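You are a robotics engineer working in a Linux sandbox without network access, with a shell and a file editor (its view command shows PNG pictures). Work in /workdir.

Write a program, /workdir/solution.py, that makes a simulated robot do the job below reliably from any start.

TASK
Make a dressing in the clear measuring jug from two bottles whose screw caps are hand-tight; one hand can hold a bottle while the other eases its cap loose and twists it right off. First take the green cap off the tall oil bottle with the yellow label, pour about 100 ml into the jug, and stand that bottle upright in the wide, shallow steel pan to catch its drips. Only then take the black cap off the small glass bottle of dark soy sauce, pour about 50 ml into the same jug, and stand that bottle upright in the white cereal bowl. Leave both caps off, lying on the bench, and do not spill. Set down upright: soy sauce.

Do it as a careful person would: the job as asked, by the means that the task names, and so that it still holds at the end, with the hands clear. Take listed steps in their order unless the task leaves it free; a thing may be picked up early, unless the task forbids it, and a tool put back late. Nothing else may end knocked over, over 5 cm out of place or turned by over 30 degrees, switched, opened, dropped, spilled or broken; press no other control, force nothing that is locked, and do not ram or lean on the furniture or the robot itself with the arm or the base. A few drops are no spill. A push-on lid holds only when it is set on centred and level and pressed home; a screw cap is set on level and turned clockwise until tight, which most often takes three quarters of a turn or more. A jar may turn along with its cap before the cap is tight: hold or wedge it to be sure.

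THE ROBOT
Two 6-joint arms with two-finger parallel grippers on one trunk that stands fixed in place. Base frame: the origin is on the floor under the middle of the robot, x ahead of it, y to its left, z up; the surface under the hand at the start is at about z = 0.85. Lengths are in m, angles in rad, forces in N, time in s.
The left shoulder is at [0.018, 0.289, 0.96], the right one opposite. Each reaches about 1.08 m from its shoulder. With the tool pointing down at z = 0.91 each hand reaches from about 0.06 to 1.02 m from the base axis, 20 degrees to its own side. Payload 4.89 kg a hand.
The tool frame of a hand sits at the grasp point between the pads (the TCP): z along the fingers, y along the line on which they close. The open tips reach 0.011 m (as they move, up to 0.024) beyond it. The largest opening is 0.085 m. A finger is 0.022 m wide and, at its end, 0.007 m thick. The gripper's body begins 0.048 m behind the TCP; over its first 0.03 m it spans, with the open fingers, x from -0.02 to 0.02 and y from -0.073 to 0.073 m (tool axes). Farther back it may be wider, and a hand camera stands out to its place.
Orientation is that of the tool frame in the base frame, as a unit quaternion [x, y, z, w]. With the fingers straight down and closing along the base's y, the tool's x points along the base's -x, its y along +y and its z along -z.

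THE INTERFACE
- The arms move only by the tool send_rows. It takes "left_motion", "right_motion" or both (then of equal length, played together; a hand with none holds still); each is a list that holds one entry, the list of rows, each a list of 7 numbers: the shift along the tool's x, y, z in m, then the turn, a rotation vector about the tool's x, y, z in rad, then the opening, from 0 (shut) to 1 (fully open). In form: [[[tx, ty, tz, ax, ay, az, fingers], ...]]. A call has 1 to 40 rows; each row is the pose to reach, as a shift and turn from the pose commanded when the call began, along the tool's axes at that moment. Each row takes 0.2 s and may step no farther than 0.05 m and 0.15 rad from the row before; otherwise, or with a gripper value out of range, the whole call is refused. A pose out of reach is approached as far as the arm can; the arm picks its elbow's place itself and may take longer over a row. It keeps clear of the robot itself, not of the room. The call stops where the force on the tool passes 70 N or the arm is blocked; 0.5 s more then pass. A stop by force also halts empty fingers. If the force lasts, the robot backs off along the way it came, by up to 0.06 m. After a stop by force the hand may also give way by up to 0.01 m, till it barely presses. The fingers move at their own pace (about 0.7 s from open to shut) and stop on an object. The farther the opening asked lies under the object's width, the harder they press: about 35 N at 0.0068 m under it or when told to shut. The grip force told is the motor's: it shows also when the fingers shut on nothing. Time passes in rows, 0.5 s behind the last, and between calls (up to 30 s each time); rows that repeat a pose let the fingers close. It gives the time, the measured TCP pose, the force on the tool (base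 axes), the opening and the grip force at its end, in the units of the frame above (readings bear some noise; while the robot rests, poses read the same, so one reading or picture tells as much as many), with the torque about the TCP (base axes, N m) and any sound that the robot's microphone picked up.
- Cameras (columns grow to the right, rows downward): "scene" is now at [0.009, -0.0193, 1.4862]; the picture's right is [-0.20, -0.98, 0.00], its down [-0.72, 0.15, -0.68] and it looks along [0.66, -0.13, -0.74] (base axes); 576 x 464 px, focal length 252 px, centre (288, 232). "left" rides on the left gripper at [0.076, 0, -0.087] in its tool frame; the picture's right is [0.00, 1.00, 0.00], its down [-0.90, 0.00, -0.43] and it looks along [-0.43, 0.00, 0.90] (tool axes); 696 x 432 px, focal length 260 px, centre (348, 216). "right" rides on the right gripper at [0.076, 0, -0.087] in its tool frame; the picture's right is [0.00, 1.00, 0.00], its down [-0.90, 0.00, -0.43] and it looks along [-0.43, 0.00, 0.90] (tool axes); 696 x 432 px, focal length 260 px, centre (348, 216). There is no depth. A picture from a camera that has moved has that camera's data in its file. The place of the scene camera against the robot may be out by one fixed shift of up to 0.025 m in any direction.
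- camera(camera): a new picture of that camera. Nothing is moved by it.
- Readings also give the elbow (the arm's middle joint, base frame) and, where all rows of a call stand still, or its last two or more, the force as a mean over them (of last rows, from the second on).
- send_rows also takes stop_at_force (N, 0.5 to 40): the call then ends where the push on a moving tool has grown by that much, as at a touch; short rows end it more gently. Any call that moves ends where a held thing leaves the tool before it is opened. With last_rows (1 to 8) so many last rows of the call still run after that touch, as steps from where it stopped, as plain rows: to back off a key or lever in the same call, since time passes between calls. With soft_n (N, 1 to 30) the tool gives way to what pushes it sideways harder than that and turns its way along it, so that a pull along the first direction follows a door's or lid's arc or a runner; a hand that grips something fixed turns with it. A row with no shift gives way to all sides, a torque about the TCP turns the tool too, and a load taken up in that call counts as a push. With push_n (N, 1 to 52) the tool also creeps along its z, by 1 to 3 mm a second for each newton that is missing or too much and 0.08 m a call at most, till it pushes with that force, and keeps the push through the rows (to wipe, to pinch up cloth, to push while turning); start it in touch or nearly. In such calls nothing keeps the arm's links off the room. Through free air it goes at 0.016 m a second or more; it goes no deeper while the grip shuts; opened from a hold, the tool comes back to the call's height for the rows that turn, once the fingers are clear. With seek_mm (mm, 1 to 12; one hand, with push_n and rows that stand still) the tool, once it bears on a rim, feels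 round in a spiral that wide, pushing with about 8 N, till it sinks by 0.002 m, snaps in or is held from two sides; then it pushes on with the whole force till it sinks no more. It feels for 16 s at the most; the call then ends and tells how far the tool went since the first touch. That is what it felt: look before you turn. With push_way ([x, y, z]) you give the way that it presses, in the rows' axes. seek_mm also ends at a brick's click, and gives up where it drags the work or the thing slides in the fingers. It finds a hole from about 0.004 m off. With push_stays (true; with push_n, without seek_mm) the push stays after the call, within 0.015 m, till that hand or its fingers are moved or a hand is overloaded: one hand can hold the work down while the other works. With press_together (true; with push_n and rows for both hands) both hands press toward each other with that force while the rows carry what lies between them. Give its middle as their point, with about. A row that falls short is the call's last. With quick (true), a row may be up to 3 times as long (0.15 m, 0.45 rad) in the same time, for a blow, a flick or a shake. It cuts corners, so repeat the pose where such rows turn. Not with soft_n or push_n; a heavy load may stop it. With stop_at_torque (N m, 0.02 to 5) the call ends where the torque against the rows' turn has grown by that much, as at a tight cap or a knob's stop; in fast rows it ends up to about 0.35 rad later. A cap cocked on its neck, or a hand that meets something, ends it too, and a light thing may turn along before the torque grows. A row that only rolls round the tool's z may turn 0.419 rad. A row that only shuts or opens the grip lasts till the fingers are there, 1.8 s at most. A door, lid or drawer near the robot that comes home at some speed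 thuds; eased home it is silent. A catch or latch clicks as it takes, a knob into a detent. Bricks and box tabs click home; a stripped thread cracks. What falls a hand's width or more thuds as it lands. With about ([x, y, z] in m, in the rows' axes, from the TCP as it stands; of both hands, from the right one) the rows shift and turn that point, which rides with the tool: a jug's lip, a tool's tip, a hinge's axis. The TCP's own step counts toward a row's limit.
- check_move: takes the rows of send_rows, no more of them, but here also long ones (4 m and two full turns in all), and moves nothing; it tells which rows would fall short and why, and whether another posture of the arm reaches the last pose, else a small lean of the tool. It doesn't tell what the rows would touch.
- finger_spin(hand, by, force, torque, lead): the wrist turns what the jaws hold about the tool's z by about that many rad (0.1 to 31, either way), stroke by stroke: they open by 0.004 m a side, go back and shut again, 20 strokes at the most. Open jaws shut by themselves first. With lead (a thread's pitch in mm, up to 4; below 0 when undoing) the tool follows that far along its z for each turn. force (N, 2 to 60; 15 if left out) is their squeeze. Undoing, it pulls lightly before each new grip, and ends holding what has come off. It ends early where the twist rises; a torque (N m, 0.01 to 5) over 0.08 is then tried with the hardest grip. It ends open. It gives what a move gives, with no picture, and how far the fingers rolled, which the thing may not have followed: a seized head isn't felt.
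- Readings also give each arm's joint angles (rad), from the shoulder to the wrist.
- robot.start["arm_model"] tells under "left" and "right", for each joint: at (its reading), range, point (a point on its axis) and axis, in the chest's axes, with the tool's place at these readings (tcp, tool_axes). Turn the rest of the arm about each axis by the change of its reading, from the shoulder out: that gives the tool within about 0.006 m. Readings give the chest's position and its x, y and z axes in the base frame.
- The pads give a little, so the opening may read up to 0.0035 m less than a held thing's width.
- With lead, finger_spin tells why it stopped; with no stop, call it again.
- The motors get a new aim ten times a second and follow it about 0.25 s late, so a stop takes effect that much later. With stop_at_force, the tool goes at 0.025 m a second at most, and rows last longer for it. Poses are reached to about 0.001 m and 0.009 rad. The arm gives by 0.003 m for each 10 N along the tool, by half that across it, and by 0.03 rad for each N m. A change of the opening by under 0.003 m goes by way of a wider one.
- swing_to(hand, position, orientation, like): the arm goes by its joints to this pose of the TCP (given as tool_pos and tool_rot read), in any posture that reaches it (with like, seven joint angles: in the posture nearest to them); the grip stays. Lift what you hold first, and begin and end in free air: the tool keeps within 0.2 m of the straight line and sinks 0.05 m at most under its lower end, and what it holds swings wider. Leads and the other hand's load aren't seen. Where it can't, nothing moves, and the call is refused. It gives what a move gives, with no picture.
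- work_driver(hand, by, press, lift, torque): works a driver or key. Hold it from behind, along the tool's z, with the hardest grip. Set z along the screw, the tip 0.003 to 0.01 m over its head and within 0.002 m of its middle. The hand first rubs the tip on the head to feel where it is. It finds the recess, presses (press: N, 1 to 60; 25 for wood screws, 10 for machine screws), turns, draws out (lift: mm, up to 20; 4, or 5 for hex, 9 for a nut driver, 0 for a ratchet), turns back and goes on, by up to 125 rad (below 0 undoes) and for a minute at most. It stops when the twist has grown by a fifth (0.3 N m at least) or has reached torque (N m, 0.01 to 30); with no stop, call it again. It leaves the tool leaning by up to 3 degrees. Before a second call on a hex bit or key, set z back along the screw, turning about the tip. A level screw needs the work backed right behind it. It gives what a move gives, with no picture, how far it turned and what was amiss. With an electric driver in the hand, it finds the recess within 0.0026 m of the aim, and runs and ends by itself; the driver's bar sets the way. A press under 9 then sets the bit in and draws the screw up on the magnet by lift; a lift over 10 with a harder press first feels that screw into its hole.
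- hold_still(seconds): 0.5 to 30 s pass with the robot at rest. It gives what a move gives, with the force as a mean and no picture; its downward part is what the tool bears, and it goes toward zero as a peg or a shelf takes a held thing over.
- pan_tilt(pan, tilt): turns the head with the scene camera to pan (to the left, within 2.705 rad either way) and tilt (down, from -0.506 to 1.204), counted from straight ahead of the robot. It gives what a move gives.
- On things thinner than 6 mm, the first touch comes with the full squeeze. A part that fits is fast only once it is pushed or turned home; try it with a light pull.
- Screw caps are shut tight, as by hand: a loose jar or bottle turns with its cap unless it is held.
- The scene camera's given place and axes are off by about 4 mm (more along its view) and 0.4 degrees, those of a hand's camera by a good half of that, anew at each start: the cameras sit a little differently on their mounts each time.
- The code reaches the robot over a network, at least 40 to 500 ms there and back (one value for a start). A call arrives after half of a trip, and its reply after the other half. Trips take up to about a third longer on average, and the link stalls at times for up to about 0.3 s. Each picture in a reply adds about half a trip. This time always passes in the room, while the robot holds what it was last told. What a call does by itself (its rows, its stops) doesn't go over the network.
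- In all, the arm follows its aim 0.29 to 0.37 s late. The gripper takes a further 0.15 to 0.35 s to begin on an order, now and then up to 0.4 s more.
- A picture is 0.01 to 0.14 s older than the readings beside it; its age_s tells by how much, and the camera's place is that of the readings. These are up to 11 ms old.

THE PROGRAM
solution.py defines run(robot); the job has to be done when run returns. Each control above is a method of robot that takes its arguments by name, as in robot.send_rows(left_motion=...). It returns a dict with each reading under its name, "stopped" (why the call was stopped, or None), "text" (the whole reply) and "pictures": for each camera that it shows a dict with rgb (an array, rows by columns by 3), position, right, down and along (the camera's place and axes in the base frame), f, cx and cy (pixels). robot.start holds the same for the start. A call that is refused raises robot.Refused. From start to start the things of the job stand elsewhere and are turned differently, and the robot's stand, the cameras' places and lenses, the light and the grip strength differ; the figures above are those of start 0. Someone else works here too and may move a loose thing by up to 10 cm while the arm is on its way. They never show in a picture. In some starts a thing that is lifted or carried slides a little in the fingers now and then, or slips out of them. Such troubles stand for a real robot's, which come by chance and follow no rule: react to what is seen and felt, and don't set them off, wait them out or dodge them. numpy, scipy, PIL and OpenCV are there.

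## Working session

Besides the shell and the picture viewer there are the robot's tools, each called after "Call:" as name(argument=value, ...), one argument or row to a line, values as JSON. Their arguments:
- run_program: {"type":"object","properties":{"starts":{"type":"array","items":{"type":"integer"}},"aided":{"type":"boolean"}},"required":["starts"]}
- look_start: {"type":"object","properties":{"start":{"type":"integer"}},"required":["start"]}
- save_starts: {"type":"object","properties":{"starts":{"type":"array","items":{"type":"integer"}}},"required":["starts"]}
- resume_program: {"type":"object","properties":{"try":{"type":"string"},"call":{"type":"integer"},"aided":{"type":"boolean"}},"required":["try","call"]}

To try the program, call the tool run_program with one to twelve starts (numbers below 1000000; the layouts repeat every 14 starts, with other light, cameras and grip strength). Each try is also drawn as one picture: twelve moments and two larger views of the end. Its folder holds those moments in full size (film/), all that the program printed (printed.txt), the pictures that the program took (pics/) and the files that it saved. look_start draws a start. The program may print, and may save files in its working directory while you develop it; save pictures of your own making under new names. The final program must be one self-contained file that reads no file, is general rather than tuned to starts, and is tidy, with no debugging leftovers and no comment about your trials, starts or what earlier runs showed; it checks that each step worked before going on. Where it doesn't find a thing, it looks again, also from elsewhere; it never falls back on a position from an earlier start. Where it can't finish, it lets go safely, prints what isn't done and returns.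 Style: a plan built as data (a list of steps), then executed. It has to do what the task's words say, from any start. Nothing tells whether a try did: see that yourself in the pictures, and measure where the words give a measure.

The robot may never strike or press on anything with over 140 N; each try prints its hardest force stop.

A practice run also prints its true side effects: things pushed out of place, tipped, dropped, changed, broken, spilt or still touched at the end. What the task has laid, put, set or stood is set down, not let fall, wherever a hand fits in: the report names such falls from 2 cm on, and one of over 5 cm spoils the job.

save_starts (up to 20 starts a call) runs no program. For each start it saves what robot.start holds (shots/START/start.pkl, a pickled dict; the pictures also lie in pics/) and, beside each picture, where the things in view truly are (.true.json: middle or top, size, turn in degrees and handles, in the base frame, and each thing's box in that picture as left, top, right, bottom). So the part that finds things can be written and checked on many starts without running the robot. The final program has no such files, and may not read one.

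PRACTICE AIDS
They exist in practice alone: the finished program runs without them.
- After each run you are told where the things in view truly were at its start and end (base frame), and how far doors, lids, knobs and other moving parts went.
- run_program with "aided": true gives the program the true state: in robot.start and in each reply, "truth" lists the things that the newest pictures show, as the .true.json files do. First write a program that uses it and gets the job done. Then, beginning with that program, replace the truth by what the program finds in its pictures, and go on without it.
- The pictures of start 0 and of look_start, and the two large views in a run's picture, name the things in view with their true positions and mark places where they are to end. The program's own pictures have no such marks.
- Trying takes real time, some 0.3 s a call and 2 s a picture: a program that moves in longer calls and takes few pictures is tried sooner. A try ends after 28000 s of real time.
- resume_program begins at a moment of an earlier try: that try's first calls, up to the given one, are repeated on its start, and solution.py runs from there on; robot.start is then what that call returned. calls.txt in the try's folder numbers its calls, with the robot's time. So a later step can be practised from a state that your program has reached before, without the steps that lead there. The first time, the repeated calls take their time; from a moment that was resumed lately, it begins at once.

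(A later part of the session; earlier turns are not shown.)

```bash
cd /workdir; cat src/f_rig.py src/g_dose.py src/h_job.py; cat dev/debug.py dev/build.sh
```

```text
# ---------------------------------------------------------------- the robot's controls

OTHER = {"left": "right", "right": "left"}


class Rig:
    """The robot in terms of base-frame poses; it knows what each hand holds."""

    def __init__(self, robot):
        self.robot = robot
        self.state = dict(robot.start)
        self.opening = {"left": 1.0, "right": 1.0}
        self.held = {"left": None, "right": None}       # (name, width, balls in tool axes)

    def note(self, reply):
        self.state.update(reply)
        return reply

    def pose(self, hand):
        return pose(self.state[hand + "_tool_pos"], Rotation.from_quat(self.state[hand + "_tool_rot"]).as_matrix())

    def gap(self, hand):
        return self.state[hand + "_finger_gap"]

    def wrist(self, hand):
        return 1 if self.state[hand + "_joint angles"][5] > 0 else -1

    def balls(self, hand):
        """Balls that cover the arm and what it holds."""
        tool = self.pose(hand)[None]
        balls = posture(hand, tool, self.gap(hand), self.wrist(hand))[1][0]
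        return np.vstack([balls, placed(tool, self.held[hand][2])[0]]) if self.held[hand] else balls

    def check_hold(self):
        for hand, held in self.held.items():
            if held and self.gap(hand) < 0.6 * held[1]:
                self.held[hand] = None
                raise Slipped(f"the {held[0]} has slipped out of the {hand} hand")

    def follow(self, hand, poses, **options):
        """Send the poses as rows; tell why the motion was stopped, if it was."""
        while len(poses):
            local = np.linalg.inv(self.pose(hand)) @ np.array(poses[:40])
            spins = Rotation.from_matrix(local[:, :3, :3]).as_rotvec()
            count = int(np.argmax(np.append(np.linalg.norm(spins, axis=1) > 2.8, True)))
            rows = np.c_[local[:, :3, 3], spins, np.full(len(local), self.opening[hand])][:count]
            reply = self.note(self.robot.send_rows(**{hand + "_motion": [rows.tolist()]}, **options))
            self.check_hold()
            if reply["stopped"]:
                return reply["stopped"]
            poses = poses[count:]
        return None

    def move(self, hand, *corners, step=0.035, angle_step=0.12):
        """Go through free air; the arm must get there."""
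        stopped = self.follow(hand, along([self.pose(hand), *corners], step, angle_step, eased=True))
        if stopped or np.linalg.norm(self.pose(hand)[:3, 3] - corners[-1][:3, 3]) > 0.012:
            raise Failed(f"the {hand} arm did not get through: {stopped or 'it fell short'}")

    def feel(self, hand, goal, force, step=0.003):
        """Creep toward a pose; tell whether something was touched on the way."""
        return self.follow(hand, along([self.pose(hand), goal], step, 0.03), stop_at_force=force) is not None

    def fingers(self, hand, gap):
        """Set the fingers to a gap, or shut them with 0; tell the gap that they come to."""
        if gap:
            self.held[hand] = None
        self.opening[hand] = min(1.0, gap / FULL_GAP)
        for _ in range(2):
            self.note(self.robot.send_rows(**{hand + "_motion": [[[0.0] * 6 + [self.opening[hand]]]]}))
            if gap == 0 and self.state[hand + "_gripper_force"] > 15 or self.gap(hand) > gap - 0.003 > 0:
                break
        return self.gap(hand)

    def force(self, hand, seconds):
        """The mean force on a hand at rest."""
        reply = self.note(self.robot.hold_still(seconds=seconds))
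        self.check_hold()
        return np.array(reply[hand + "_mean force"])

    def view(self, hand):
        picture = self.robot.camera(camera=hand)["pictures"][hand]
        hidden = self.balls(OTHER[hand])
        if self.held[hand]:
            hidden = np.vstack([hidden, placed(self.pose(hand)[None], self.held[hand][2])[0]])
        return View(picture, hidden)

    def swing(self, hand, goal):
        joints = np.insert(posture(hand, goal)[0][0], 2, 0.0)
        self.note(self.robot.swing_to(hand=hand, position=goal[:3, 3].tolist(), like=joints.tolist(),
                                      orientation=Rotation.from_matrix(goal[:3, :3]).as_quat().tolist()))


# ---------------------------------------------------------------- dosing by weight


class Dose:
    """How much has run out of a bottle, judged from the noisy weights felt while it is tilted.

    Many guesses of the tilt at which it starts to run and of how freely it runs are carried
    along; each is believed as far as it explains all the weighings so far.
    """

    NOISE = 0.17        # N, of a one-second mean
    GUESSES = 40000

    def __init__(self, bottle, clock):
        random = np.random.default_rng(0)
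        self.newton_per_ml = bottle.density * 9.81e-3
        self.onset = random.uniform(bottle.first_tilt, 108, self.GUESSES)
        self.slope = bottle.ml_per_degree * np.exp(random.normal(0, 0.25, self.GUESSES))
        self.ease = bottle.ease * np.exp(random.normal(0, 0.7, self.GUESSES))
        self.out = np.zeros(self.GUESSES)
        self.sums = np.zeros((3, self.GUESSES))
        self.belief = np.full(self.GUESSES, 1 / self.GUESSES)
        self.clock = clock

    def after(self, tilt, seconds):
        """The amounts out after a while at a tilt."""
        head = np.maximum(self.slope * (tilt - self.onset) - self.out, 0)
        return self.out + head - head / (1 + 0.5 * self.ease * np.sqrt(head) * seconds) ** 2

    def advance(self, tilt, clock):
        self.out, self.clock = self.after(tilt, clock - self.clock), clock

    def weigh(self, tilt, clock, seconds, weight):
        """Take in a mean weight over the seconds up to the clock."""
        self.advance(tilt, max(self.clock, clock - seconds))
        full = weight + self.newton_per_ml * self.after(tilt, seconds / 2)
        self.advance(tilt, clock)
        self.sums += seconds * np.array([full ** 0, full, full ** 2])
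        misfit = (self.sums[2] - self.sums[1] ** 2 / self.sums[0]) / self.NOISE ** 2
        self.belief = np.exp(-0.5 * (misfit - misfit.min()))
        self.belief /= self.belief.sum()

    def amount(self):
        return float(self.belief @ self.out)

    def next_tilt(self, tilt, target, seconds, stride):
        """The steepest next tilt at which the pour stays gentle and cannot well pass the target."""
        for change in stride * np.array([1, 0.6, 0.3, 0.15, 0, -0.15, -0.3, -0.6]):
            out = self.after(tilt + change, seconds)
            if self.belief @ ((out > 1.12 * target) | (out - self.out > 0.35 * target)) < 0.01:
                break
        return tilt + change


# ---------------------------------------------------------------- the steps

SURVEY = (("right", (0.36, -0.27, 1.32), 0.0), ("left", (0.33, 0.2, 1.32), 0.0), ("left", (0.5, 0.53, 1.33), 0.1),
          ("right", (0.46, -0.04, 1.32), 0.0), ("right", (0.62, -0.3, 1.3), 0.1), ("left", (0.7, 0.22, 1.3), 0.2))
REST = {"left": pose((0.56, 0.42, 1.33), from_side(0.0, 0.3)), "right": pose((0.42, -0.4, 1.28), from_above(0.3))}
SURE = {"oil": 0.36, "soy": 0.36, "jug": 0.3, "pan": 0.38, "bowl": 0.48}


def cap_grip(bottle, place, yaw, lean=0.0):
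    return backed(pose(at(place, bottle.cap_top - 0.009), from_above(yaw, lean)), 0.013)


class Job:
    def __init__(self, robot):
        self.rig = Rig(robot)
        self.scene = Scene()
        self.hold_yaw = 0.0
        self.in_hand = None         # the held bottle's foot and axis, in the left tool's axes

    # -- getting about

    def limits(self, hand):
        held = self.rig.held[hand]
        return dict(gap=self.rig.gap(hand), load=held[2] if held else None, ignore=[held[0]] if held else [],
                    others=self.rig.balls(OTHER[hand]), wrist=self.rig.wrist(hand))

    def travel(self, hand, goal):
        corners = self.scene.route(hand, self.rig.pose(hand), goal, **self.limits(hand))
        gentle = dict(step=0.02, angle_step=0.08) if self.rig.held[hand] else {}
        self.rig.move(hand, *corners[1:], **gentle)

    def rise(self, hand, by):
        self.rig.move(hand, shifted(self.rig.pose(hand), UP * by), step=0.015)

    def set_down(self, hand, expected, force):
        """Lower what the hand holds till it stands, starting a little over the expected pose."""
        self.rig.move(hand, shifted(expected, UP * 0.02), step=0.012)
        if not self.rig.feel(hand, shifted(expected, -UP * 0.02), force, step=0.002):
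            raise Failed("nothing was felt under the hand")

    # -- looking

    def survey(self):
        """Find everything from above, then turn the left wrist over for its side grips."""
        views = []
        for hand, position, lean in SURVEY:
            self.travel(hand, pose(position, from_above(0.0, lean)))
            views.append(self.rig.view(hand))
        self.scene.clutter = Clutter(views)
        for name in ("oil", "bowl", "soy", "pan", "jug"):
            taken = [(place, POSTS[other][0][0] + 0.02) for other, place in self.scene.places.items()]
            place, score = locate(views, name, avoid=taken)
            self.scene.put(name, place)
        self.scene.turns["oil"] = flats_turn(views, self.scene.places["oil"])
        self.scene.turns["jug"] = handle_turn(views, self.scene.places["jug"])
        self.rig.swing("left", REST["left"])

    def look_at(self, name):
        """See anew where a thing stands, from as many sides as it takes."""
        views, tried = [], []
        point = at(self.scene.places[name], 0.7 * POSTS[name][-1][1])
        taken = [(place, POSTS[other][0][0]) for other, place in self.scene.places.items()
                 if other != name and other not in [held[0] for held in self.rig.held.values() if held]]
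        for goal in self.scene.viewpoints(point, self.rig.pose("right"), self.rig.balls("left")):
            if any(np.linalg.norm(goal[:3, 3] - other) < 0.12 for other in tried):
                continue
            tried.append(goal[:3, 3])
            self.travel("right", goal)
            views.append(self.rig.view("right"))
            place, score = locate(views, name, self.scene.places[name], avoid=taken)
            if score > SURE[name]:
                self.scene.put(name, place)
                return views
            if len(views) == 4:
                break
        raise Failed(f"the {name} is not to be seen")

    def sight_cap(self, bottle):
        """Centre on a cap from two opposite sides, so that the camera's own error cancels."""
        place = self.scene.places[bottle.name]
        facing = bearing(place - SHOULDER[:2] * [1, -1])
        views, found = [], []
        for yaw in (facing - np.pi / 2, facing + np.pi / 2):
            self.travel("right", shifted(cap_grip(bottle, place, yaw), UP * HOVER))
            views.append(self.rig.view("right"))
            seen, score = locate(views[-1:], bottle.name, place, within=0.025)
            if score < SURE[bottle.name]:
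                return False
            found.append(seen)
        self.scene.put(bottle.name, np.mean(found, axis=0))
        if bottle.square:
            self.scene.turns[bottle.name] = flats_turn(views, self.scene.places[bottle.name])
        return True

    # -- taking hold

    def pinch_cap(self, bottle, grip):
        """Come down round a cap and shut the fingers; tell whether they hold it."""
        rig, place = self.rig, self.scene.places[bottle.name]
        rig.opening["right"] = (bottle.cap_width + 0.036) / FULL_GAP
        self.travel("right", backed(grip, 0.045))
        if not rig.feel("right", grip, 5.0, step=0.005):
            if abs(rig.fingers("right", 0) - bottle.cap_width) < 0.005:
                rig.held["right"] = (bottle.name, bottle.cap_width, bottle_balls(bottle, at(place, 0), grip))
                return True
        self.let_go_of_top(bottle)
        return False

    def let_go_of_top(self, bottle):
        self.rig.fingers("right", bottle.cap_width + 0.036)
        self.rig.move("right", backed(self.rig.pose("right"), 0.05))

    def shift(self, bottle, spot, spin):
        """Carry a capped bottle by its cap, just over the bench, and stand it at the spot, turned."""
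        place = self.scene.places[bottle.name]
        facing = bearing(place - SHOULDER[:2] * [1, -1])
        for lean, off in itertools.product((0.0, 0.25, 0.45, 0.65), (0.0, -0.4, 0.4, -0.8, 0.8)):
            start, end = (cap_grip(bottle, p, facing + off + s, lean) for p, s in ((place, 0), (spot, spin)))
            poses = [start, end, backed(start, 0.06), backed(end, 0.06), shifted(start, UP * 0.05)]
            if self.scene.room("right", poses, ignore=[bottle.name], others=self.rig.balls("left")).min() > 0.015:
                break
        else:
            raise Failed(f"the {bottle.title} is out of reach")
        if not self.pinch_cap(bottle, start):
            return
        self.rise("right", 0.02)
        self.travel("right", shifted(end, UP * 0.02))
        self.scene.put(bottle.name, spot)
        self.set_down("right", end, 2.5)
        self.scene.turns[bottle.name] = self.scene.turns.get(bottle.name, 0) + spin
        self.let_go_of_top(bottle)

    def steady(self, bottle):
        """Bring the bottle to where both hands have room, and steady it by its cap."""
        for attempt in range(6):
            views = self.look_at(bottle.name)
            if bottle.square:
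                self.scene.turns[bottle.name] = flats_turn(views, self.scene.places[bottle.name])
            spot, yaw, _ = self.scene.work_spot(bottle, 0.012 + 0.01 * attempt)
            if np.any(spot != self.scene.places[bottle.name]) or bottle.square and abs(
                    quarter(yaw - self.scene.turns[bottle.name])) > 1e-6:
                self.shift(bottle, spot, quarter(yaw - self.scene.turns[bottle.name]) if bottle.square else 0.0)
                if np.any(spot != self.scene.places[bottle.name]):
                    continue
            if not self.sight_cap(bottle):
                continue
            self.hold_yaw = yaw + (quarter(self.scene.turns[bottle.name] - yaw) if bottle.square else 0.0)
            if self.pinch_cap(bottle, cap_grip(bottle, self.scene.places[bottle.name], self.hold_yaw)):
                return
        raise Failed(f"the cap of the {bottle.title} could not be gripped")

    def hold(self, bottle):
        """Take the steadied bottle round its body with the left hand."""
        rig, place = self.rig, self.scene.places[bottle.name]
        grip = side_grip(bottle, place, self.hold_yaw)
        self.travel("left", backed(grip, 0.085))
        rig.move("left", backed(grip, 0.055))
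        if rig.feel("left", grip, 5.0, step=0.005):
            raise Failed(f"the left hand touched the {bottle.title}")
        rig.move("left", grip)
        if abs(rig.fingers("left", 0) - bottle.width) > 0.006:
            raise Failed(f"the left hand does not hold the {bottle.title}")
        tool = rig.pose("left")
        rig.held["left"] = (bottle.name, bottle.width, bottle_balls(bottle, at(place, 0), tool))
        self.in_hand = ((at(place, 0) - tool[:3, 3]) @ tool[:3, :3], UP @ tool[:3, :3])

    def uncap(self, bottle):
        """Ease the cap loose, twist it off and lay it on the bench."""
        rig = self.rig
        rig.held["right"] = None
        for _ in range(4):
            reply = rig.note(rig.robot.finger_spin(hand="right", by=-12.0, force=30.0, torque=2.0, lead=-3.0))
            if "come off" in (reply["stopped"] or ""):
                break
        else:
            raise Failed(f"the cap of the {bottle.title} did not come off")
        rig.held["right"] = (bottle.cap, bottle.cap_width, np.array([[0, 0, 0.008, 0.02]]))
        self.rise("right", 0.04)
        yaw = bearing(self.scene.places[bottle.name] - SHOULDER[:2] * [1, -1])
        over = self.scene.cap_spot(self.scene.places[bottle.name], yaw, rig.balls("left"))
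        self.travel("right", over)
        self.set_down("right", shifted(over, UP * (BENCH + 0.023 - over[2, 3])), 3.0)
        self.scene.put(bottle.cap, over[:2, 3])
        self.let_go_of_top(bottle)

    # -- pouring and putting away

    def pour(self, bottle, millilitres):
        rig, scene = self.rig, self.scene
        self.look_at("jug")
        self.rise("left", 0.03)
        tool = scene.pouring(bottle, rig.held["left"][2], *self.in_hand)
        self.clear_for_left([tool(tilt) for tilt in range(0, 111, 10)])
        self.travel("left", tool(0))
        self.look_at("jug")
        tool = scene.pouring(bottle, rig.held["left"][2], *self.in_hand)
        self.clear_for_left([tool(tilt) for tilt in range(0, 111, 10)])
        self.travel("left", tool(0))
        tilt = bottle.first_tilt
        self.tip(tool, 0, tilt)
        dose = Dose(bottle, rig.state["clock"])

        def weigh(seconds):
            weight = -rig.force("left", seconds)[2]
            dose.weigh(tilt, rig.state["clock"], seconds, weight)

        weigh(30)
        while dose.amount() < 0.97 * millilitres and tilt < 112:
            new = dose.next_tilt(tilt, millilitres, 6.0, 2.5)
            dose.advance(tilt, rig.state["clock"] + 0.6)
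            self.tip(tool, tilt, new)
            tilt = new
            weigh(4)
        dose.advance(tilt, rig.state["clock"] + 0.6)
        self.tip(tool, tilt, bottle.first_tilt)
        tilt = bottle.first_tilt
        weigh(30)
        self.tip(tool, tilt, 0)
        print(f"poured about {dose.amount():.0f} ml from the {bottle.title}")

    def tip(self, tool, start, end):
        count = max(1, math.ceil(abs(end - start) / 3))
        stopped = self.rig.follow("left", [tool(tilt) for tilt in np.linspace(start, end, count + 1)[1:]])
        if stopped:
            raise Failed(f"the bottle could not be tilted: {stopped}")

    def clear_for_left(self, poses):
        """Take the right hand away if it is near where the left arm is to go."""
        limits = self.limits("left")
        balls = posture("left", poses, limits["gap"])[1]
        if limits["load"] is not None:
            balls = np.hstack([balls, placed(np.array(poses), limits["load"])])
        if ball_gap(balls, limits["others"]).min() < 0.04:
            self.travel("right", REST["right"])

    def stand(self, bottle, dish):
        rig, scene = self.rig, self.scene
        for _ in range(3):
            grip, _ = scene.dish_grip(bottle, dish)
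            over = shifted(grip, UP * (POSTS[dish][0][1] + 0.035))
            self.clear_for_left(along([rig.pose("left"), over], 0.05, 0.2))
            self.travel("left", over)
            before = scene.places[dish]
            self.look_at(dish)
            if np.linalg.norm(scene.places[dish] - before) < 0.012:
                break
        grip = shifted(grip, [*(scene.places[dish] - before), 0])
        rig.move("left", shifted(grip, UP * (over[2, 3] - grip[2, 3])))
        self.set_down("left", grip, 2.5)
        scene.put(bottle.name, scene.places[dish])
        rig.fingers("left", FULL_GAP)
        rig.move("left", backed(rig.pose("left"), 0.085), step=0.015)
        self.travel("left", REST["left"])


def quarter(angle):
    """An angle brought within an eighth of a turn of zero by quarter turns."""
    return (angle + np.pi / 4) % (np.pi / 2) - np.pi / 4


PLAN = [
    ("find the things", Job.survey, ()),
    ("steady the oil bottle", Job.steady, (OIL,)),
    ("hold the oil bottle", Job.hold, (OIL,)),
    ("take the green cap off", Job.uncap, (OIL,)),
    ("pour 100 ml of oil", Job.pour, (OIL, 100)),
    ("stand the oil bottle in the pan", Job.stand, (OIL, "pan")),
    ("steady the soy sauce bottle", Job.steady, (SOY,)),
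    ("hold the soy sauce bottle", Job.hold, (SOY,)),
    ("take the black cap off", Job.uncap, (SOY,)),
    ("pour 50 ml of soy sauce", Job.pour, (SOY, 50)),
    ("stand the soy sauce bottle in the bowl", Job.stand, (SOY, "bowl")),
]


def run(robot):
    job = Job(robot)
    for number, (title, step, arguments) in enumerate(PLAN):
        try:
            step(job, *arguments)
        except (Failed, Slipped, robot.Refused) as trouble:
            print(f"stopped: {trouble}")
            print("not done: " + "; ".join(title for title, _, _ in PLAN[number:]))
            return


# ======== practice-only logging ========
import pickle as _pk, time as _time, builtins as _b
_LOG=open('log.txt','w'); _T={}; _S={'n':0,'clock':0,'views':[],'dose':[]}
def _log(*a): _b.print('%6.1f #%d'%(_S['clock'],_S['n']),*a,file=_LOG,flush=True)
def _truth(things):
    for t in things or []:
        n=t['name']; c=np.array(t.get('centre',t.get('top',[0,0,0])),float); k=None
        if n=='sunflower oil bottle': k='oil'
        if n=='soy sauce bottle': k='soy'
        if n=='measuring jug': k='jug'; a=np.radians(t['yaw']); c[:2]-=0.0125*np.array([np.cos(a),np.sin(a)])
        if n=='shallow pan': k='pan'
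        if n=='bowl': k='bowl'
        if n=='lid': k='oilcap' if max(t['size'][:2])>0.033 else 'soycap'
        if k:
            if k in _T and k in('jug','pan','bowl') and np.linalg.norm(_T[k][0]-c)>0.004: _log('   TRUTH MOVED',k,_T[k][0].round(3),c.round(3))
            _T[k]=(c,t.get('yaw'),t.get('tilt'),_S['n'])
class _Spy:
    def __init__(s,r): s._r=r; s.start=r.start; s.Refused=r.Refused; _truth(r.start.get('truth')); s.last=dict(r.start)
    def __getattr__(s,name):
        f=getattr(s._r,name)
        def call(**kw):
            try: r=f(**kw)
            except Exception as e: _log('   REFUSED',name,e); raise
            _S['n']+=1; _S['clock']=r.get('clock',_S['clock']); s.last.update(r)
            if name=='camera':
                _truth(r.get('truth')); _S['pic']=r['pictures'][kw['camera']]
                for h in('left','right'):
                    held=_S['job'].rig.held[h]; k=held and held[0].replace(' ','')
                    if k in _T and _T[k][3]==_S['n']:
                        P=_S['job'].rig.pose(h); _log('   inhand',h,k,(((_T[k][0]-P[:3,3])@P[:3,:3])*1000).round(0),'tilt',_T[k][2])
            if name not in('camera','hold_still') and (r.get('stopped') or name=='finger_spin'):
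                h=kw.get('hand') or ('left' if 'left_motion' in kw else 'right')
                _log('   stop',name,h,r[h+'_tool_pos'],r[h+'_force'],r[h+'_finger_gap'],str(r['stopped'])[:110],r.get('fingers rolled',''))
            for l in r.get('text','').split('\n'):
                if l and not l.startswith(('left','right','chest','head','clock','stopped','fingers rolled','strokes','hardest','stops so')): _log('   text:',l[:150])
            return r
        return call
def _wrap(cls,name,after=None,before=None):
    f=getattr(cls,name) if cls else globals()[name]
    def g(*a,**k):
        if before: before(*a,**k)
        t=_time.process_time(); r=f(*a,**k); _S['cpu']=_time.process_time()-t
        if after: after(r,*a,**k)
        return r
    setattr(cls,name,g) if cls else globals().__setitem__(name,g)
    return g
def _loc(r,views,name,*a,**k):
    t=_T.get(name.replace('open ','').replace('filled ','').replace(' ',''))
    _log('   locate',name,len(views),r[0].round(3),'%.2f'%r[1],'err',None if t is None else ((r[0]-t[0][:2])*1000).round(1),'%.1fs'%_S['cpu'])
    _S['views'].append((name,[v._id for v in views],a,k,r,dict(_T)))
_wrap(None,'locate',_loc)
_wrap(None,'flats_turn',lambda r,*a:_log('   flats %.0f'%np.degrees(r),'oil' in _T and 'err %.0f'%((np.degrees(r)-_T['oil'][1]+45)%90-45)))
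_wrap(None,'handle_turn',lambda r,*a:_log('   handle %.0f'%np.degrees(r),'jug' in _T and 'err %.0f'%((np.degrees(r)-_T['jug'][1]+180)%360-180)))
def _view(r,self,picture,hidden=(),*a,**k):
    self._id=_S['n']; _pk.dump((picture,hidden,dict(_T)),open('v%03d.pkl'%_S['n'],'wb'))
_wrap(View,'__init__',_view)
_wrap(Job,'__init__',lambda r,self,*a:_S.__setitem__('job',self))
_wrap(Scene,'work_spot',lambda r,s,b,*a,**k:_log('   spot',r[0].round(3),'%.0f room %.3f'%(np.degrees(r[1]),r[2])))
_wrap(Scene,'dish_grip',lambda r,*a,**k:_log('   dish %.0f room %.3f'%(np.degrees(bearing(r[0][:3,2])),r[1])))
_wrap(Scene,'route',lambda r,s,h,a,b,**k:_log('   route',h,b[:3,3].round(3),len(r),'top %.2f'%max(c[2,3] for c in r),'room %.3f'%s.room(h,along(r,.025,.12),**k).min(),'%.1fs'%_S['cpu']))
_wrap(Rig,'fingers',lambda r,s,h,g:_log('   fingers',h,round(g,3),r,s.state[h+'_gripper_force'],s.state[h+'_force']))
def _weigh(r,s,tilt,clock,seconds,weight):
    _S['dose'].append((s.newton_per_ml,tilt,clock,seconds,weight)); _log('   dose %.2f %.0fs %.2f -> %.1f'%(tilt,seconds,weight,s.amount()))
_wrap(Dose,'weigh',_weigh)
_run=run
def run(robot):
    for i,(title,step,args) in enumerate(PLAN):
        PLAN[i]=(title,(lambda job,*a,step=step,title=title:(_log('STEP',title),step(job,*a))[1]),args)
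    try: _run(_Spy(robot))
    finally: _pk.dump((_S['views'],_S['dose']),open('dbg.pkl','wb')); _log('END')
#!/bin/sh
cd /workdir; cat src/[a-z]_*.py > solution.py
[ "$1" = final ] || cat dev/debug.py >> solution.py
python3 -m py_compile solution.py && rm -rf __pycache__
```

View /workdir/runs/009_start0/film.png

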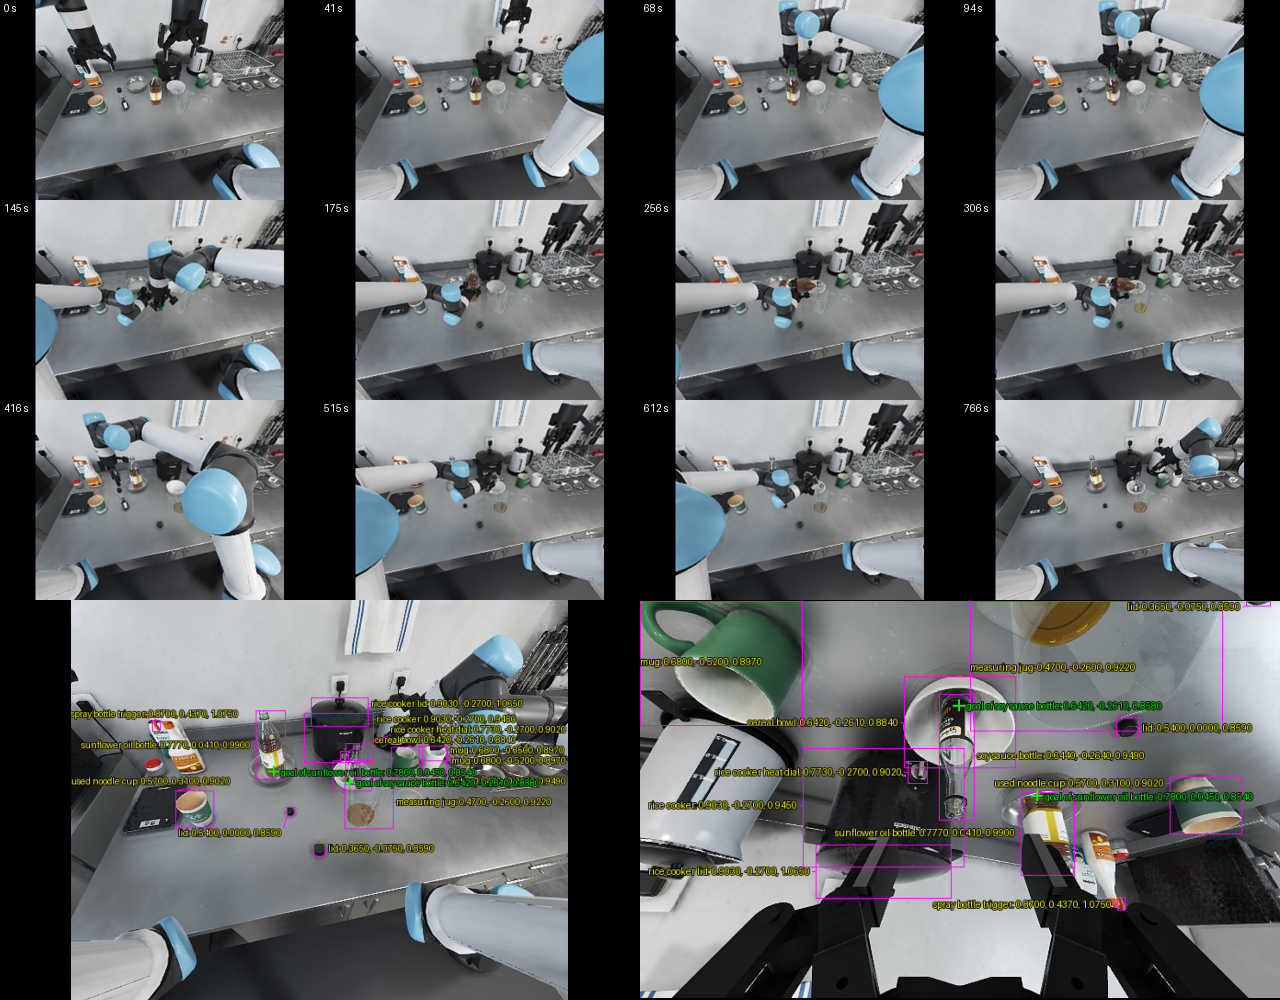

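```bash
cd /workdir; ls runs/009_start0 runs/009_start0/film; cat runs/009_start0/printed.txt; cat dev/mont.py
```

```text
runs/009_start0:
calls.txt
dbg.pkl
film
film.png
log.txt
pics
printed.txt
solution.py
v002.pkl
v004.pkl
v006.pkl
v008.pkl
v010.pkl
v012.pkl
v015.pkl
v026.pkl
v029.pkl
v048.pkl
v053.pkl
v107.pkl
v115.pkl
v117.pkl
v120.pkl
v138.pkl
v143.pkl
v211.pkl

runs/009_start0/film:
00_0s.png
01_41s.png
02_68s.png
03_94s.png
04_145s.png
05_175s.png
06_256s.png
07_306s.png
08_416s.png
09_515s.png
10_612s.png
11_766s.png
poured about 106 ml from the oil bottle
poured about 47 ml from the soy sauce bottle
import sys,pickle
from PIL import Image
# usage: mont.py out cols scale files...
out,cols,sc=sys.argv[1],int(sys.argv[2]),float(sys.argv[3])
ims=[]
for f in sys.argv[4:]:
    crop=None
    if '@' in f: f,c=f.split('@'); crop=tuple(map(int,c.split(',')))
    im=Image.fromarray(pickle.load(open(f,'rb'))[0]['rgb']) if f.endswith('.pkl') else Image.open(f).convert('RGB')
    if crop: im=im.crop(crop)
    ims.append(im.resize((int(im.width*sc),int(im.height*sc)),Image.BICUBIC))
w=max(i.width for i in ims);h=max(i.height for i in ims)
W=Image.new('RGB',(w*cols,h*((len(ims)+cols-1)//cols)))
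for i,im in enumerate(ims): W.paste(im,(i%cols*w,i//cols*h))
W.save(out)
```

Call:
run_program(
  starts=[1,2,3,4,5,6,7],
  aided=true,
)

```text
start 1: the program ran to its end; ended at 816 s after 226 calls; force stops 0; side effects: none; picture: runs/010_start1/film.png
truly, at the start (base frame, m): sunflower oil bottle middle [0.591, 0.115, 0.986], turned -110.0 degrees; measuring jug middle [0.505, -0.318, 0.922], turned -74.0 degrees; shallow pan top [0.944, 0.115, 0.854], turned 44.0 degrees; soy sauce bottle middle [0.449, 0.171, 0.941], turned -108.0 degrees; bowl top [0.686, -0.267, 0.858], turned 91.0 degrees; lid middle [0.449, 0.171, 1.027], turned -108.0 degrees; lid middle [0.591, 0.115, 1.117], turned -110.0 degrees
truly, at the end (base frame, m): sunflower oil bottle middle [0.94, 0.107, 0.99], turned -87.0 degrees; measuring jug middle [0.505, -0.318, 0.922], turned -74.0 degrees; shallow pan top [0.944, 0.115, 0.854], turned 44.0 degrees; soy sauce bottle middle [0.683, -0.269, 0.949], turned -164.0 degrees; bowl top [0.686, -0.267, 0.858], turned 91.0 degrees; cereal bowl middle [0.686, -0.267, 0.884], turned 91.0 degrees; mug middle [0.73, -0.52, 0.897], turned -120.0 degrees; rice cooker heat dial middle [0.823, -0.27, 0.902], turned to 210.0 degrees (shut 210.0, open 0.0); lid middle [0.49, -0.124, 0.859], turned 140.0 degrees; rice cooker lid middle [0.953, -0.27, 1.065], turned -90.0 degrees; mug middle [0.73, -0.65, 0.897], turned -70.0 degrees; spray bottle trigger middle [0.92, 0.437, 1.075], turned to -0.0 degrees (shut 0.0, open 20.0); rice cooker middle [0.953, -0.27, 0.945], turned -90.0 degrees; used noodle cup middle [0.62, 0.31, 0.902], turned -90.0 degrees
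truly, parts that move: rice cooker heat dial turns from 210 (shut) to 0 (open) degrees: 210 at the start, 210 to 210 on the way, 210 at the end; spray bottle trigger turns from 0 (shut) to 20 (open) degrees: -0 at the start, -0 to -0 on the way, -0 at the end; kitchen scale tare button slides from 0 (shut) to 2 (open) mm: -0 at the start, -0 to -0 on the way, -0 at the end; dial turns from 0 (shut) to 355 (open) degrees: 0 at the start, 0 to 0 on the way, 0 at the end; left stock cupboard door turns from 0 (shut) to 108 (open) degrees: 0 at the start, 0 to 0 on the way, 0 at the end; kettle lid turns from 0 (shut) to 82 (open) degrees: -0 at the start, -0 to -0 on the way, -0 at the end; kettle switch turns from 0 (shut) to 14 (open) degrees: 0 at the start, 0 to 0 on the way, 0 at the end
poured about 99 ml from the oil bottle
poured about 48 ml from the soy sauce bottle

start 2: the program ran to its end; ended at 433 s after 124 calls; force stops 0; side effects: soy sauce/cap is still touched; picture: runs/010_start2/film.png
truly, at the start (base frame, m): sunflower oil bottle middle [0.536, 0.1, 0.986], turned 109.0 degrees; measuring jug middle [0.535, -0.36, 0.922], turned -7.0 degrees; shallow pan top [0.781, 0.073, 0.854], turned -30.0 degrees; soy sauce bottle middle [0.36, 0.231, 0.941], turned 147.0 degrees; bowl top [0.635, -0.152, 0.858], turned 90.0 degrees; lid middle [0.536, 0.1, 1.117], turned 109.0 degrees; lid middle [0.36, 0.231, 1.027], turned 147.0 degrees; cereal bowl middle [0.635, -0.152, 0.884], turned 90.0 degrees; rice cooker heat dial middle [0.773, -0.27, 0.902], turned to 210.0 degrees (shut 210.0, open 0.0); rice cooker lid middle [0.903, -0.27, 1.065], turned -90.0 degrees; mug middle [0.68, -0.52, 0.897], turned -120.0 degrees
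truly, at the end (base frame, m): sunflower oil bottle middle [0.775, 0.069, 0.99], turned 82.0 degrees; measuring jug middle [0.535, -0.36, 0.922], turned -7.0 degrees; shallow pan top [0.781, 0.073, 0.854], turned -30.0 degrees; soy sauce bottle middle [0.36, 0.231, 0.941], turned 148.0 degrees; bowl top [0.635, -0.152, 0.858], turned 90.0 degrees; lid middle [0.36, 0.231, 1.027], turned 148.0 degrees; used noodle cup middle [0.57, 0.31, 0.902], turned -90.0 degrees; lid middle [0.44, -0.101, 0.859], turned -44.0 degrees; spray bottle trigger middle [0.87, 0.437, 1.075], turned to -0.0 degrees (shut 0.0, open 20.0); kitchen scale middle [0.66, 0.48, 0.859], turned -90.0 degrees
truly, parts that move: rice cooker heat dial turns from 210 (shut) to 0 (open) degrees: 210 at the start, 210 to 210 on the way, 210 at the end; microwave power dial turns from 0 (shut) to 180 (open) degrees: 180 at the start, 180 to 180 on the way, 180 at the end; spray bottle trigger turns from 0 (shut) to 20 (open) degrees: -0 at the start, -0 to -0 on the way, -0 at the end; kitchen scale tare button slides from 0 (shut) to 2 (open) mm: -0 at the start, -0 to -0 on the way, -0 at the end; kettle lid turns from 0 (shut) to 82 (open) degrees: -0 at the start, -0 to -0 on the way, -0 at the end
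poured about 86 ml from the oil bottle
stopped: the left hand has no clear way
not done: hold the soy sauce bottle; take the black cap off; pour 50 ml of soy sauce; stand the soy sauce bottle in the bowl

start 3: the program ran to its end; ended at 491 s after 142 calls; force stops 0; side effects: soy sauce/cap is still touched; picture: runs/010_start3/film.png
truly, at the start (base frame, m): sunflower oil bottle middle [0.509, 0.105, 0.986], turned -125.0 degrees; measuring jug middle [0.453, -0.313, 0.922], turned -98.0 degrees; shallow pan top [0.722, 0.079, 0.854], turned 8.0 degrees; soy sauce bottle middle [0.276, 0.145, 0.941], turned -167.0 degrees; bowl top [0.664, -0.245, 0.858], turned -172.0 degrees; lid middle [0.509, 0.105, 1.117], turned -125.0 degrees; lid middle [0.276, 0.145, 1.027], turned -167.0 degrees
truly, at the end (base frame, m): sunflower oil bottle middle [0.722, 0.068, 0.99], turned -115.0 degrees; measuring jug middle [0.453, -0.313, 0.922], turned -98.0 degrees; shallow pan top [0.722, 0.079, 0.854], turned 8.0 degrees; soy sauce bottle middle [0.276, 0.145, 0.942], turned -167.0 degrees; bowl top [0.664, -0.245, 0.858], turned -172.0 degrees; lid middle [0.276, 0.145, 1.028], turned -167.0 degrees; lid middle [0.399, 0.0, 0.859], turned 132.0 degrees; used noodle cup middle [0.57, 0.31, 0.902], turned -90.0 degrees; spray bottle trigger middle [0.87, 0.437, 1.075], turned to -0.0 degrees (shut 0.0, open 20.0); kitchen scale tare button middle [0.574, 0.425, 0.869], slid to -0.0 (shut 0.0, open 0.002)
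truly, parts that move: microwave power dial turns from 0 (shut) to 180 (open) degrees: 180 at the start, 180 to 180 on the way, 180 at the end; rice cooker heat dial turns from 210 (shut) to 0 (open) degrees: 210 at the start, 210 to 210 on the way, 210 at the end; spray bottle trigger turns from 0 (shut) to 20 (open) degrees: -0 at the start, -0 to -0 on the way, -0 at the end; kitchen scale tare button slides from 0 (shut) to 2 (open) mm: -0 at the start, -0 to -0 on the way, -0 at the end; left stock cupboard door turns from 0 (shut) to 108 (open) degrees: 0 at the start, 0 to 0 on the way, 0 at the end
poured about 98 ml from the oil bottle
stopped: the left hand has no clear way
not done: hold the soy sauce bottle; take the black cap off; pour 50 ml of soy sauce; stand the soy sauce bottle in the bowl

start 4: the program ran to its end; ended at 454 s after 133 calls; force stops 0; side effects: soy sauce/cap is still touched; picture: runs/010_start4/film.png
truly, at the start (base frame, m): sunflower oil bottle middle [0.614, 0.089, 0.986], turned -93.0 degrees; measuring jug middle [0.538, -0.275, 0.922], turned -96.0 degrees; shallow pan top [0.881, 0.24, 0.854], turned 148.0 degrees; soy sauce bottle middle [0.484, 0.339, 0.941], turned 12.0 degrees; lid middle [0.484, 0.339, 1.027], turned 12.0 degrees; lid middle [0.614, 0.089, 1.117], turned -93.0 degrees; used noodle cup middle [0.62, 0.36, 0.902], turned -90.0 degrees
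truly, at the end (base frame, m): sunflower oil bottle middle [0.878, 0.238, 0.99], turned -71.0 degrees; measuring jug middle [0.538, -0.275, 0.922], turned -96.0 degrees; shallow pan top [0.881, 0.24, 0.854], turned 148.0 degrees; soy sauce bottle middle [0.45, 0.289, 0.942], turned 12.0 degrees; bowl top [0.719, -0.277, 0.858], turned -76.0 degrees; lid middle [0.45, 0.289, 1.028], turned 12.0 degrees; used noodle cup middle [0.62, 0.36, 0.902], turned -90.0 degrees; kitchen scale tare button middle [0.624, 0.475, 0.869], slid to -0.0 (shut 0.0, open 0.002); kitchen scale middle [0.71, 0.53, 0.859], turned -90.0 degrees; lid middle [0.54, -0.075, 0.859], turned 133.0 degrees
truly, parts that move: spray bottle trigger turns from 0 (shut) to 20 (open) degrees: -0 at the start, -0 to -0 on the way, -0 at the end; rice cooker heat dial turns from 210 (shut) to 0 (open) degrees: 210 at the start, 210 to 210 on the way, 210 at the end; kitchen scale tare button slides from 0 (shut) to 2 (open) mm: -0 at the start, -0 to -0 on the way, -0 at the end; dial turns from 0 (shut) to 355 (open) degrees: 0 at the start, 0 to 0 on the way, 0 at the end
poured about 106 ml from the oil bottle
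stopped: the left arm did not get through: it fell short
not done: hold the soy sauce bottle; take the black cap off; pour 50 ml of soy sauce; stand the soy sauce bottle in the bowl

start 5: the program ran to its end; ended at 98 s after 32 calls; force stops 0; side effects: oil/cap is still touched; picture: runs/010_start5/film.png
truly, at the start (base frame, m): sunflower oil bottle middle [0.48, 0.107, 0.986], turned 80.0 degrees; measuring jug middle [0.446, -0.166, 0.922], turned 177.0 degrees; shallow pan top [0.72, 0.188, 0.854], turned -45.0 degrees; soy sauce bottle middle [0.381, 0.286, 0.941], turned -85.0 degrees; bowl top [0.661, -0.177, 0.858], turned 46.0 degrees; lid middle [0.381, 0.286, 1.027], turned -85.0 degrees; lid middle [0.48, 0.107, 1.117], turned 80.0 degrees; used noodle cup middle [0.57, 0.41, 0.902], turned -90.0 degrees; kitchen scale tare button middle [0.574, 0.525, 0.869], slid to -0.0 (shut 0.0, open 0.002)
truly, at the end (base frame, m): sunflower oil bottle middle [0.481, 0.111, 0.986], turned 101.0 degrees; measuring jug middle [0.446, -0.166, 0.922], turned 177.0 degrees; shallow pan top [0.72, 0.188, 0.854], turned -45.0 degrees; soy sauce bottle middle [0.381, 0.286, 0.941], turned -85.0 degrees; bowl top [0.661, -0.177, 0.858], turned 46.0 degrees; lid middle [0.481, 0.111, 1.117], turned 101.0 degrees; lid middle [0.381, 0.286, 1.027], turned -85.0 degrees; shallow steel pan middle [0.72, 0.188, 0.874], turned -45.0 degrees; used noodle cup middle [0.57, 0.41, 0.902], turned -90.0 degrees; spray bottle trigger middle [0.87, 0.536, 1.075], turned to -0.0 degrees (shut 0.0, open 20.0); cereal bowl middle [0.661, -0.177, 0.884], turned 46.0 degrees
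truly, parts that move: kitchen scale tare button slides from 0 (shut) to 2 (open) mm: -0 at the start, -0 to -0 on the way, -0 at the end; spray bottle trigger turns from 0 (shut) to 20 (open) degrees: -0 at the start, -0 to -0 on the way, -0 at the end; kettle lid turns from 0 (shut) to 82 (open) degrees: -0 at the start, -0 to -0 on the way, -0 at the end; rice cooker heat dial turns from 210 (shut) to 0 (open) degrees: 210 at the start, 210 to 210 on the way, 210 at the end
stopped: the left hand has no clear way
not done: hold the oil bottle; take the green cap off; pour 100 ml of oil; stand the oil bottle in the pan; steady the soy sauce bottle; hold the soy sauce bottle; take the black cap off; pour 50 ml of soy sauce; stand the soy sauce bottle in the bowl

start 6: the program ran to its end; ended at 495 s after 141 calls; force stops 0; side effects: soy sauce/cap is still touched; picture: runs/010_start6/film.png
truly, at the start (base frame, m): sunflower oil bottle middle [0.523, 0.018, 0.986], turned -119.0 degrees; measuring jug middle [0.511, -0.147, 0.922], turned -89.0 degrees; shallow pan top [0.92, 0.227, 0.854], turned 174.0 degrees; soy sauce bottle middle [0.489, 0.301, 0.941], turned -35.0 degrees; bowl top [0.683, -0.055, 0.858], turned -86.0 degrees; lid middle [0.523, 0.018, 1.117], turned -119.0 degrees; lid middle [0.489, 0.301, 1.027], turned -35.0 degrees
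truly, at the end (base frame, m): sunflower oil bottle middle [0.919, 0.221, 0.99], turned -87.0 degrees; measuring jug middle [0.511, -0.147, 0.922], turned -89.0 degrees; shallow pan top [0.92, 0.227, 0.854], turned 174.0 degrees; soy sauce bottle middle [0.449, 0.291, 0.942], turned -35.0 degrees; bowl top [0.683, -0.055, 0.858], turned -86.0 degrees; lid middle [0.448, 0.291, 1.028], turned -35.0 degrees; used noodle cup middle [0.57, 0.41, 0.902], turned -90.0 degrees; kitchen scale tare button middle [0.574, 0.525, 0.869], slid to -0.0 (shut 0.0, open 0.002); kitchen scale middle [0.66, 0.58, 0.859], turned -90.0 degrees; lid middle [0.365, -0.024, 0.859], turned 134.0 degrees; cereal bowl middle [0.683, -0.055, 0.884], turned -86.0 degrees
truly, parts that move: spray bottle trigger turns from 0 (shut) to 20 (open) degrees: -0 at the start, -0 to -0 on the way, -0 at the end; kettle lid turns from 0 (shut) to 82 (open) degrees: -0 at the start, -0 to -0 on the way, -0 at the end; rice cooker heat dial turns from 210 (shut) to 0 (open) degrees: 210 at the start, 210 to 210 on the way, 210 at the end; left stock cupboard door turns from 0 (shut) to 108 (open) degrees: 0 at the start, 0 to 0 on the way, 0 at the end; dial turns from 0 (shut) to 355 (open) degrees: 0 at the start, 0 to 0 on the way, 0 at the end; kitchen scale tare button slides from 0 (shut) to 2 (open) mm: -0 at the start, -0 to -0 on the way, -0 at the end
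poured about 96 ml from the oil bottle
stopped: the left arm did not get through: stopped in row 15 (left hand): the arm was blocked (arm near the robot's body); the commanded pose is now the measured one
not done: hold the soy sauce bottle; take the black cap off; pour 50 ml of soy sauce; stand the soy sauce bottle in the bowl

start 7: the program ran to its end; ended at 99 s after 33 calls; force stops 0; side effects: oil/cap is still touched; picture: runs/010_start7/film.png
truly, at the start (base frame, m): sunflower oil bottle middle [0.513, 0.04, 0.986], turned 69.0 degrees; measuring jug middle [0.495, -0.193, 0.922], turned -176.0 degrees; shallow pan top [0.798, 0.135, 0.854], turned -41.0 degrees; soy sauce bottle middle [0.346, 0.149, 0.941], turned -128.0 degrees; bowl top [0.716, -0.263, 0.858], turned 135.0 degrees; lid middle [0.346, 0.149, 1.027], turned -128.0 degrees; lid middle [0.513, 0.04, 1.117], turned 69.0 degrees
truly, at the end (base frame, m): sunflower oil bottle middle [0.57, 0.052, 0.987], turned 28.0 degrees; measuring jug middle [0.495, -0.193, 0.922], turned -176.0 degrees; shallow pan top [0.798, 0.135, 0.854], turned -41.0 degrees; soy sauce bottle middle [0.346, 0.149, 0.941], turned -128.0 degrees; bowl top [0.716, -0.263, 0.858], turned 135.0 degrees; lid middle [0.57, 0.052, 1.118], turned 28.0 degrees; lid middle [0.346, 0.149, 1.027], turned -128.0 degrees; shallow steel pan middle [0.798, 0.135, 0.874], turned -41.0 degrees; used noodle cup middle [0.62, 0.36, 0.902], turned -90.0 degrees; cereal bowl middle [0.716, -0.263, 0.884], turned 135.0 degrees; rice cooker heat dial middle [0.823, -0.22, 0.902], turned to 210.0 degrees (shut 210.0, open 0.0); spray bottle trigger middle [0.92, 0.487, 1.075], turned to -0.0 degrees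 (shut 0.0, open 20.0)
truly, parts that move: spray bottle trigger turns from 0 (shut) to 20 (open) degrees: -0 at the start, -0 to -0 on the way, -0 at the end; rice cooker heat dial turns from 210 (shut) to 0 (open) degrees: 210 at the start, 210 to 210 on the way, 210 at the end
stopped: the left hand has no clear way
not done: hold the oil bottle; take the green cap off; pour 100 ml of oil; stand the oil bottle in the pan; steady the soy sauce bottle; hold the soy sauce bottle; take the black cap off; pour 50 ml of soy sauce; stand the soy sauce bottle in the bowl
```

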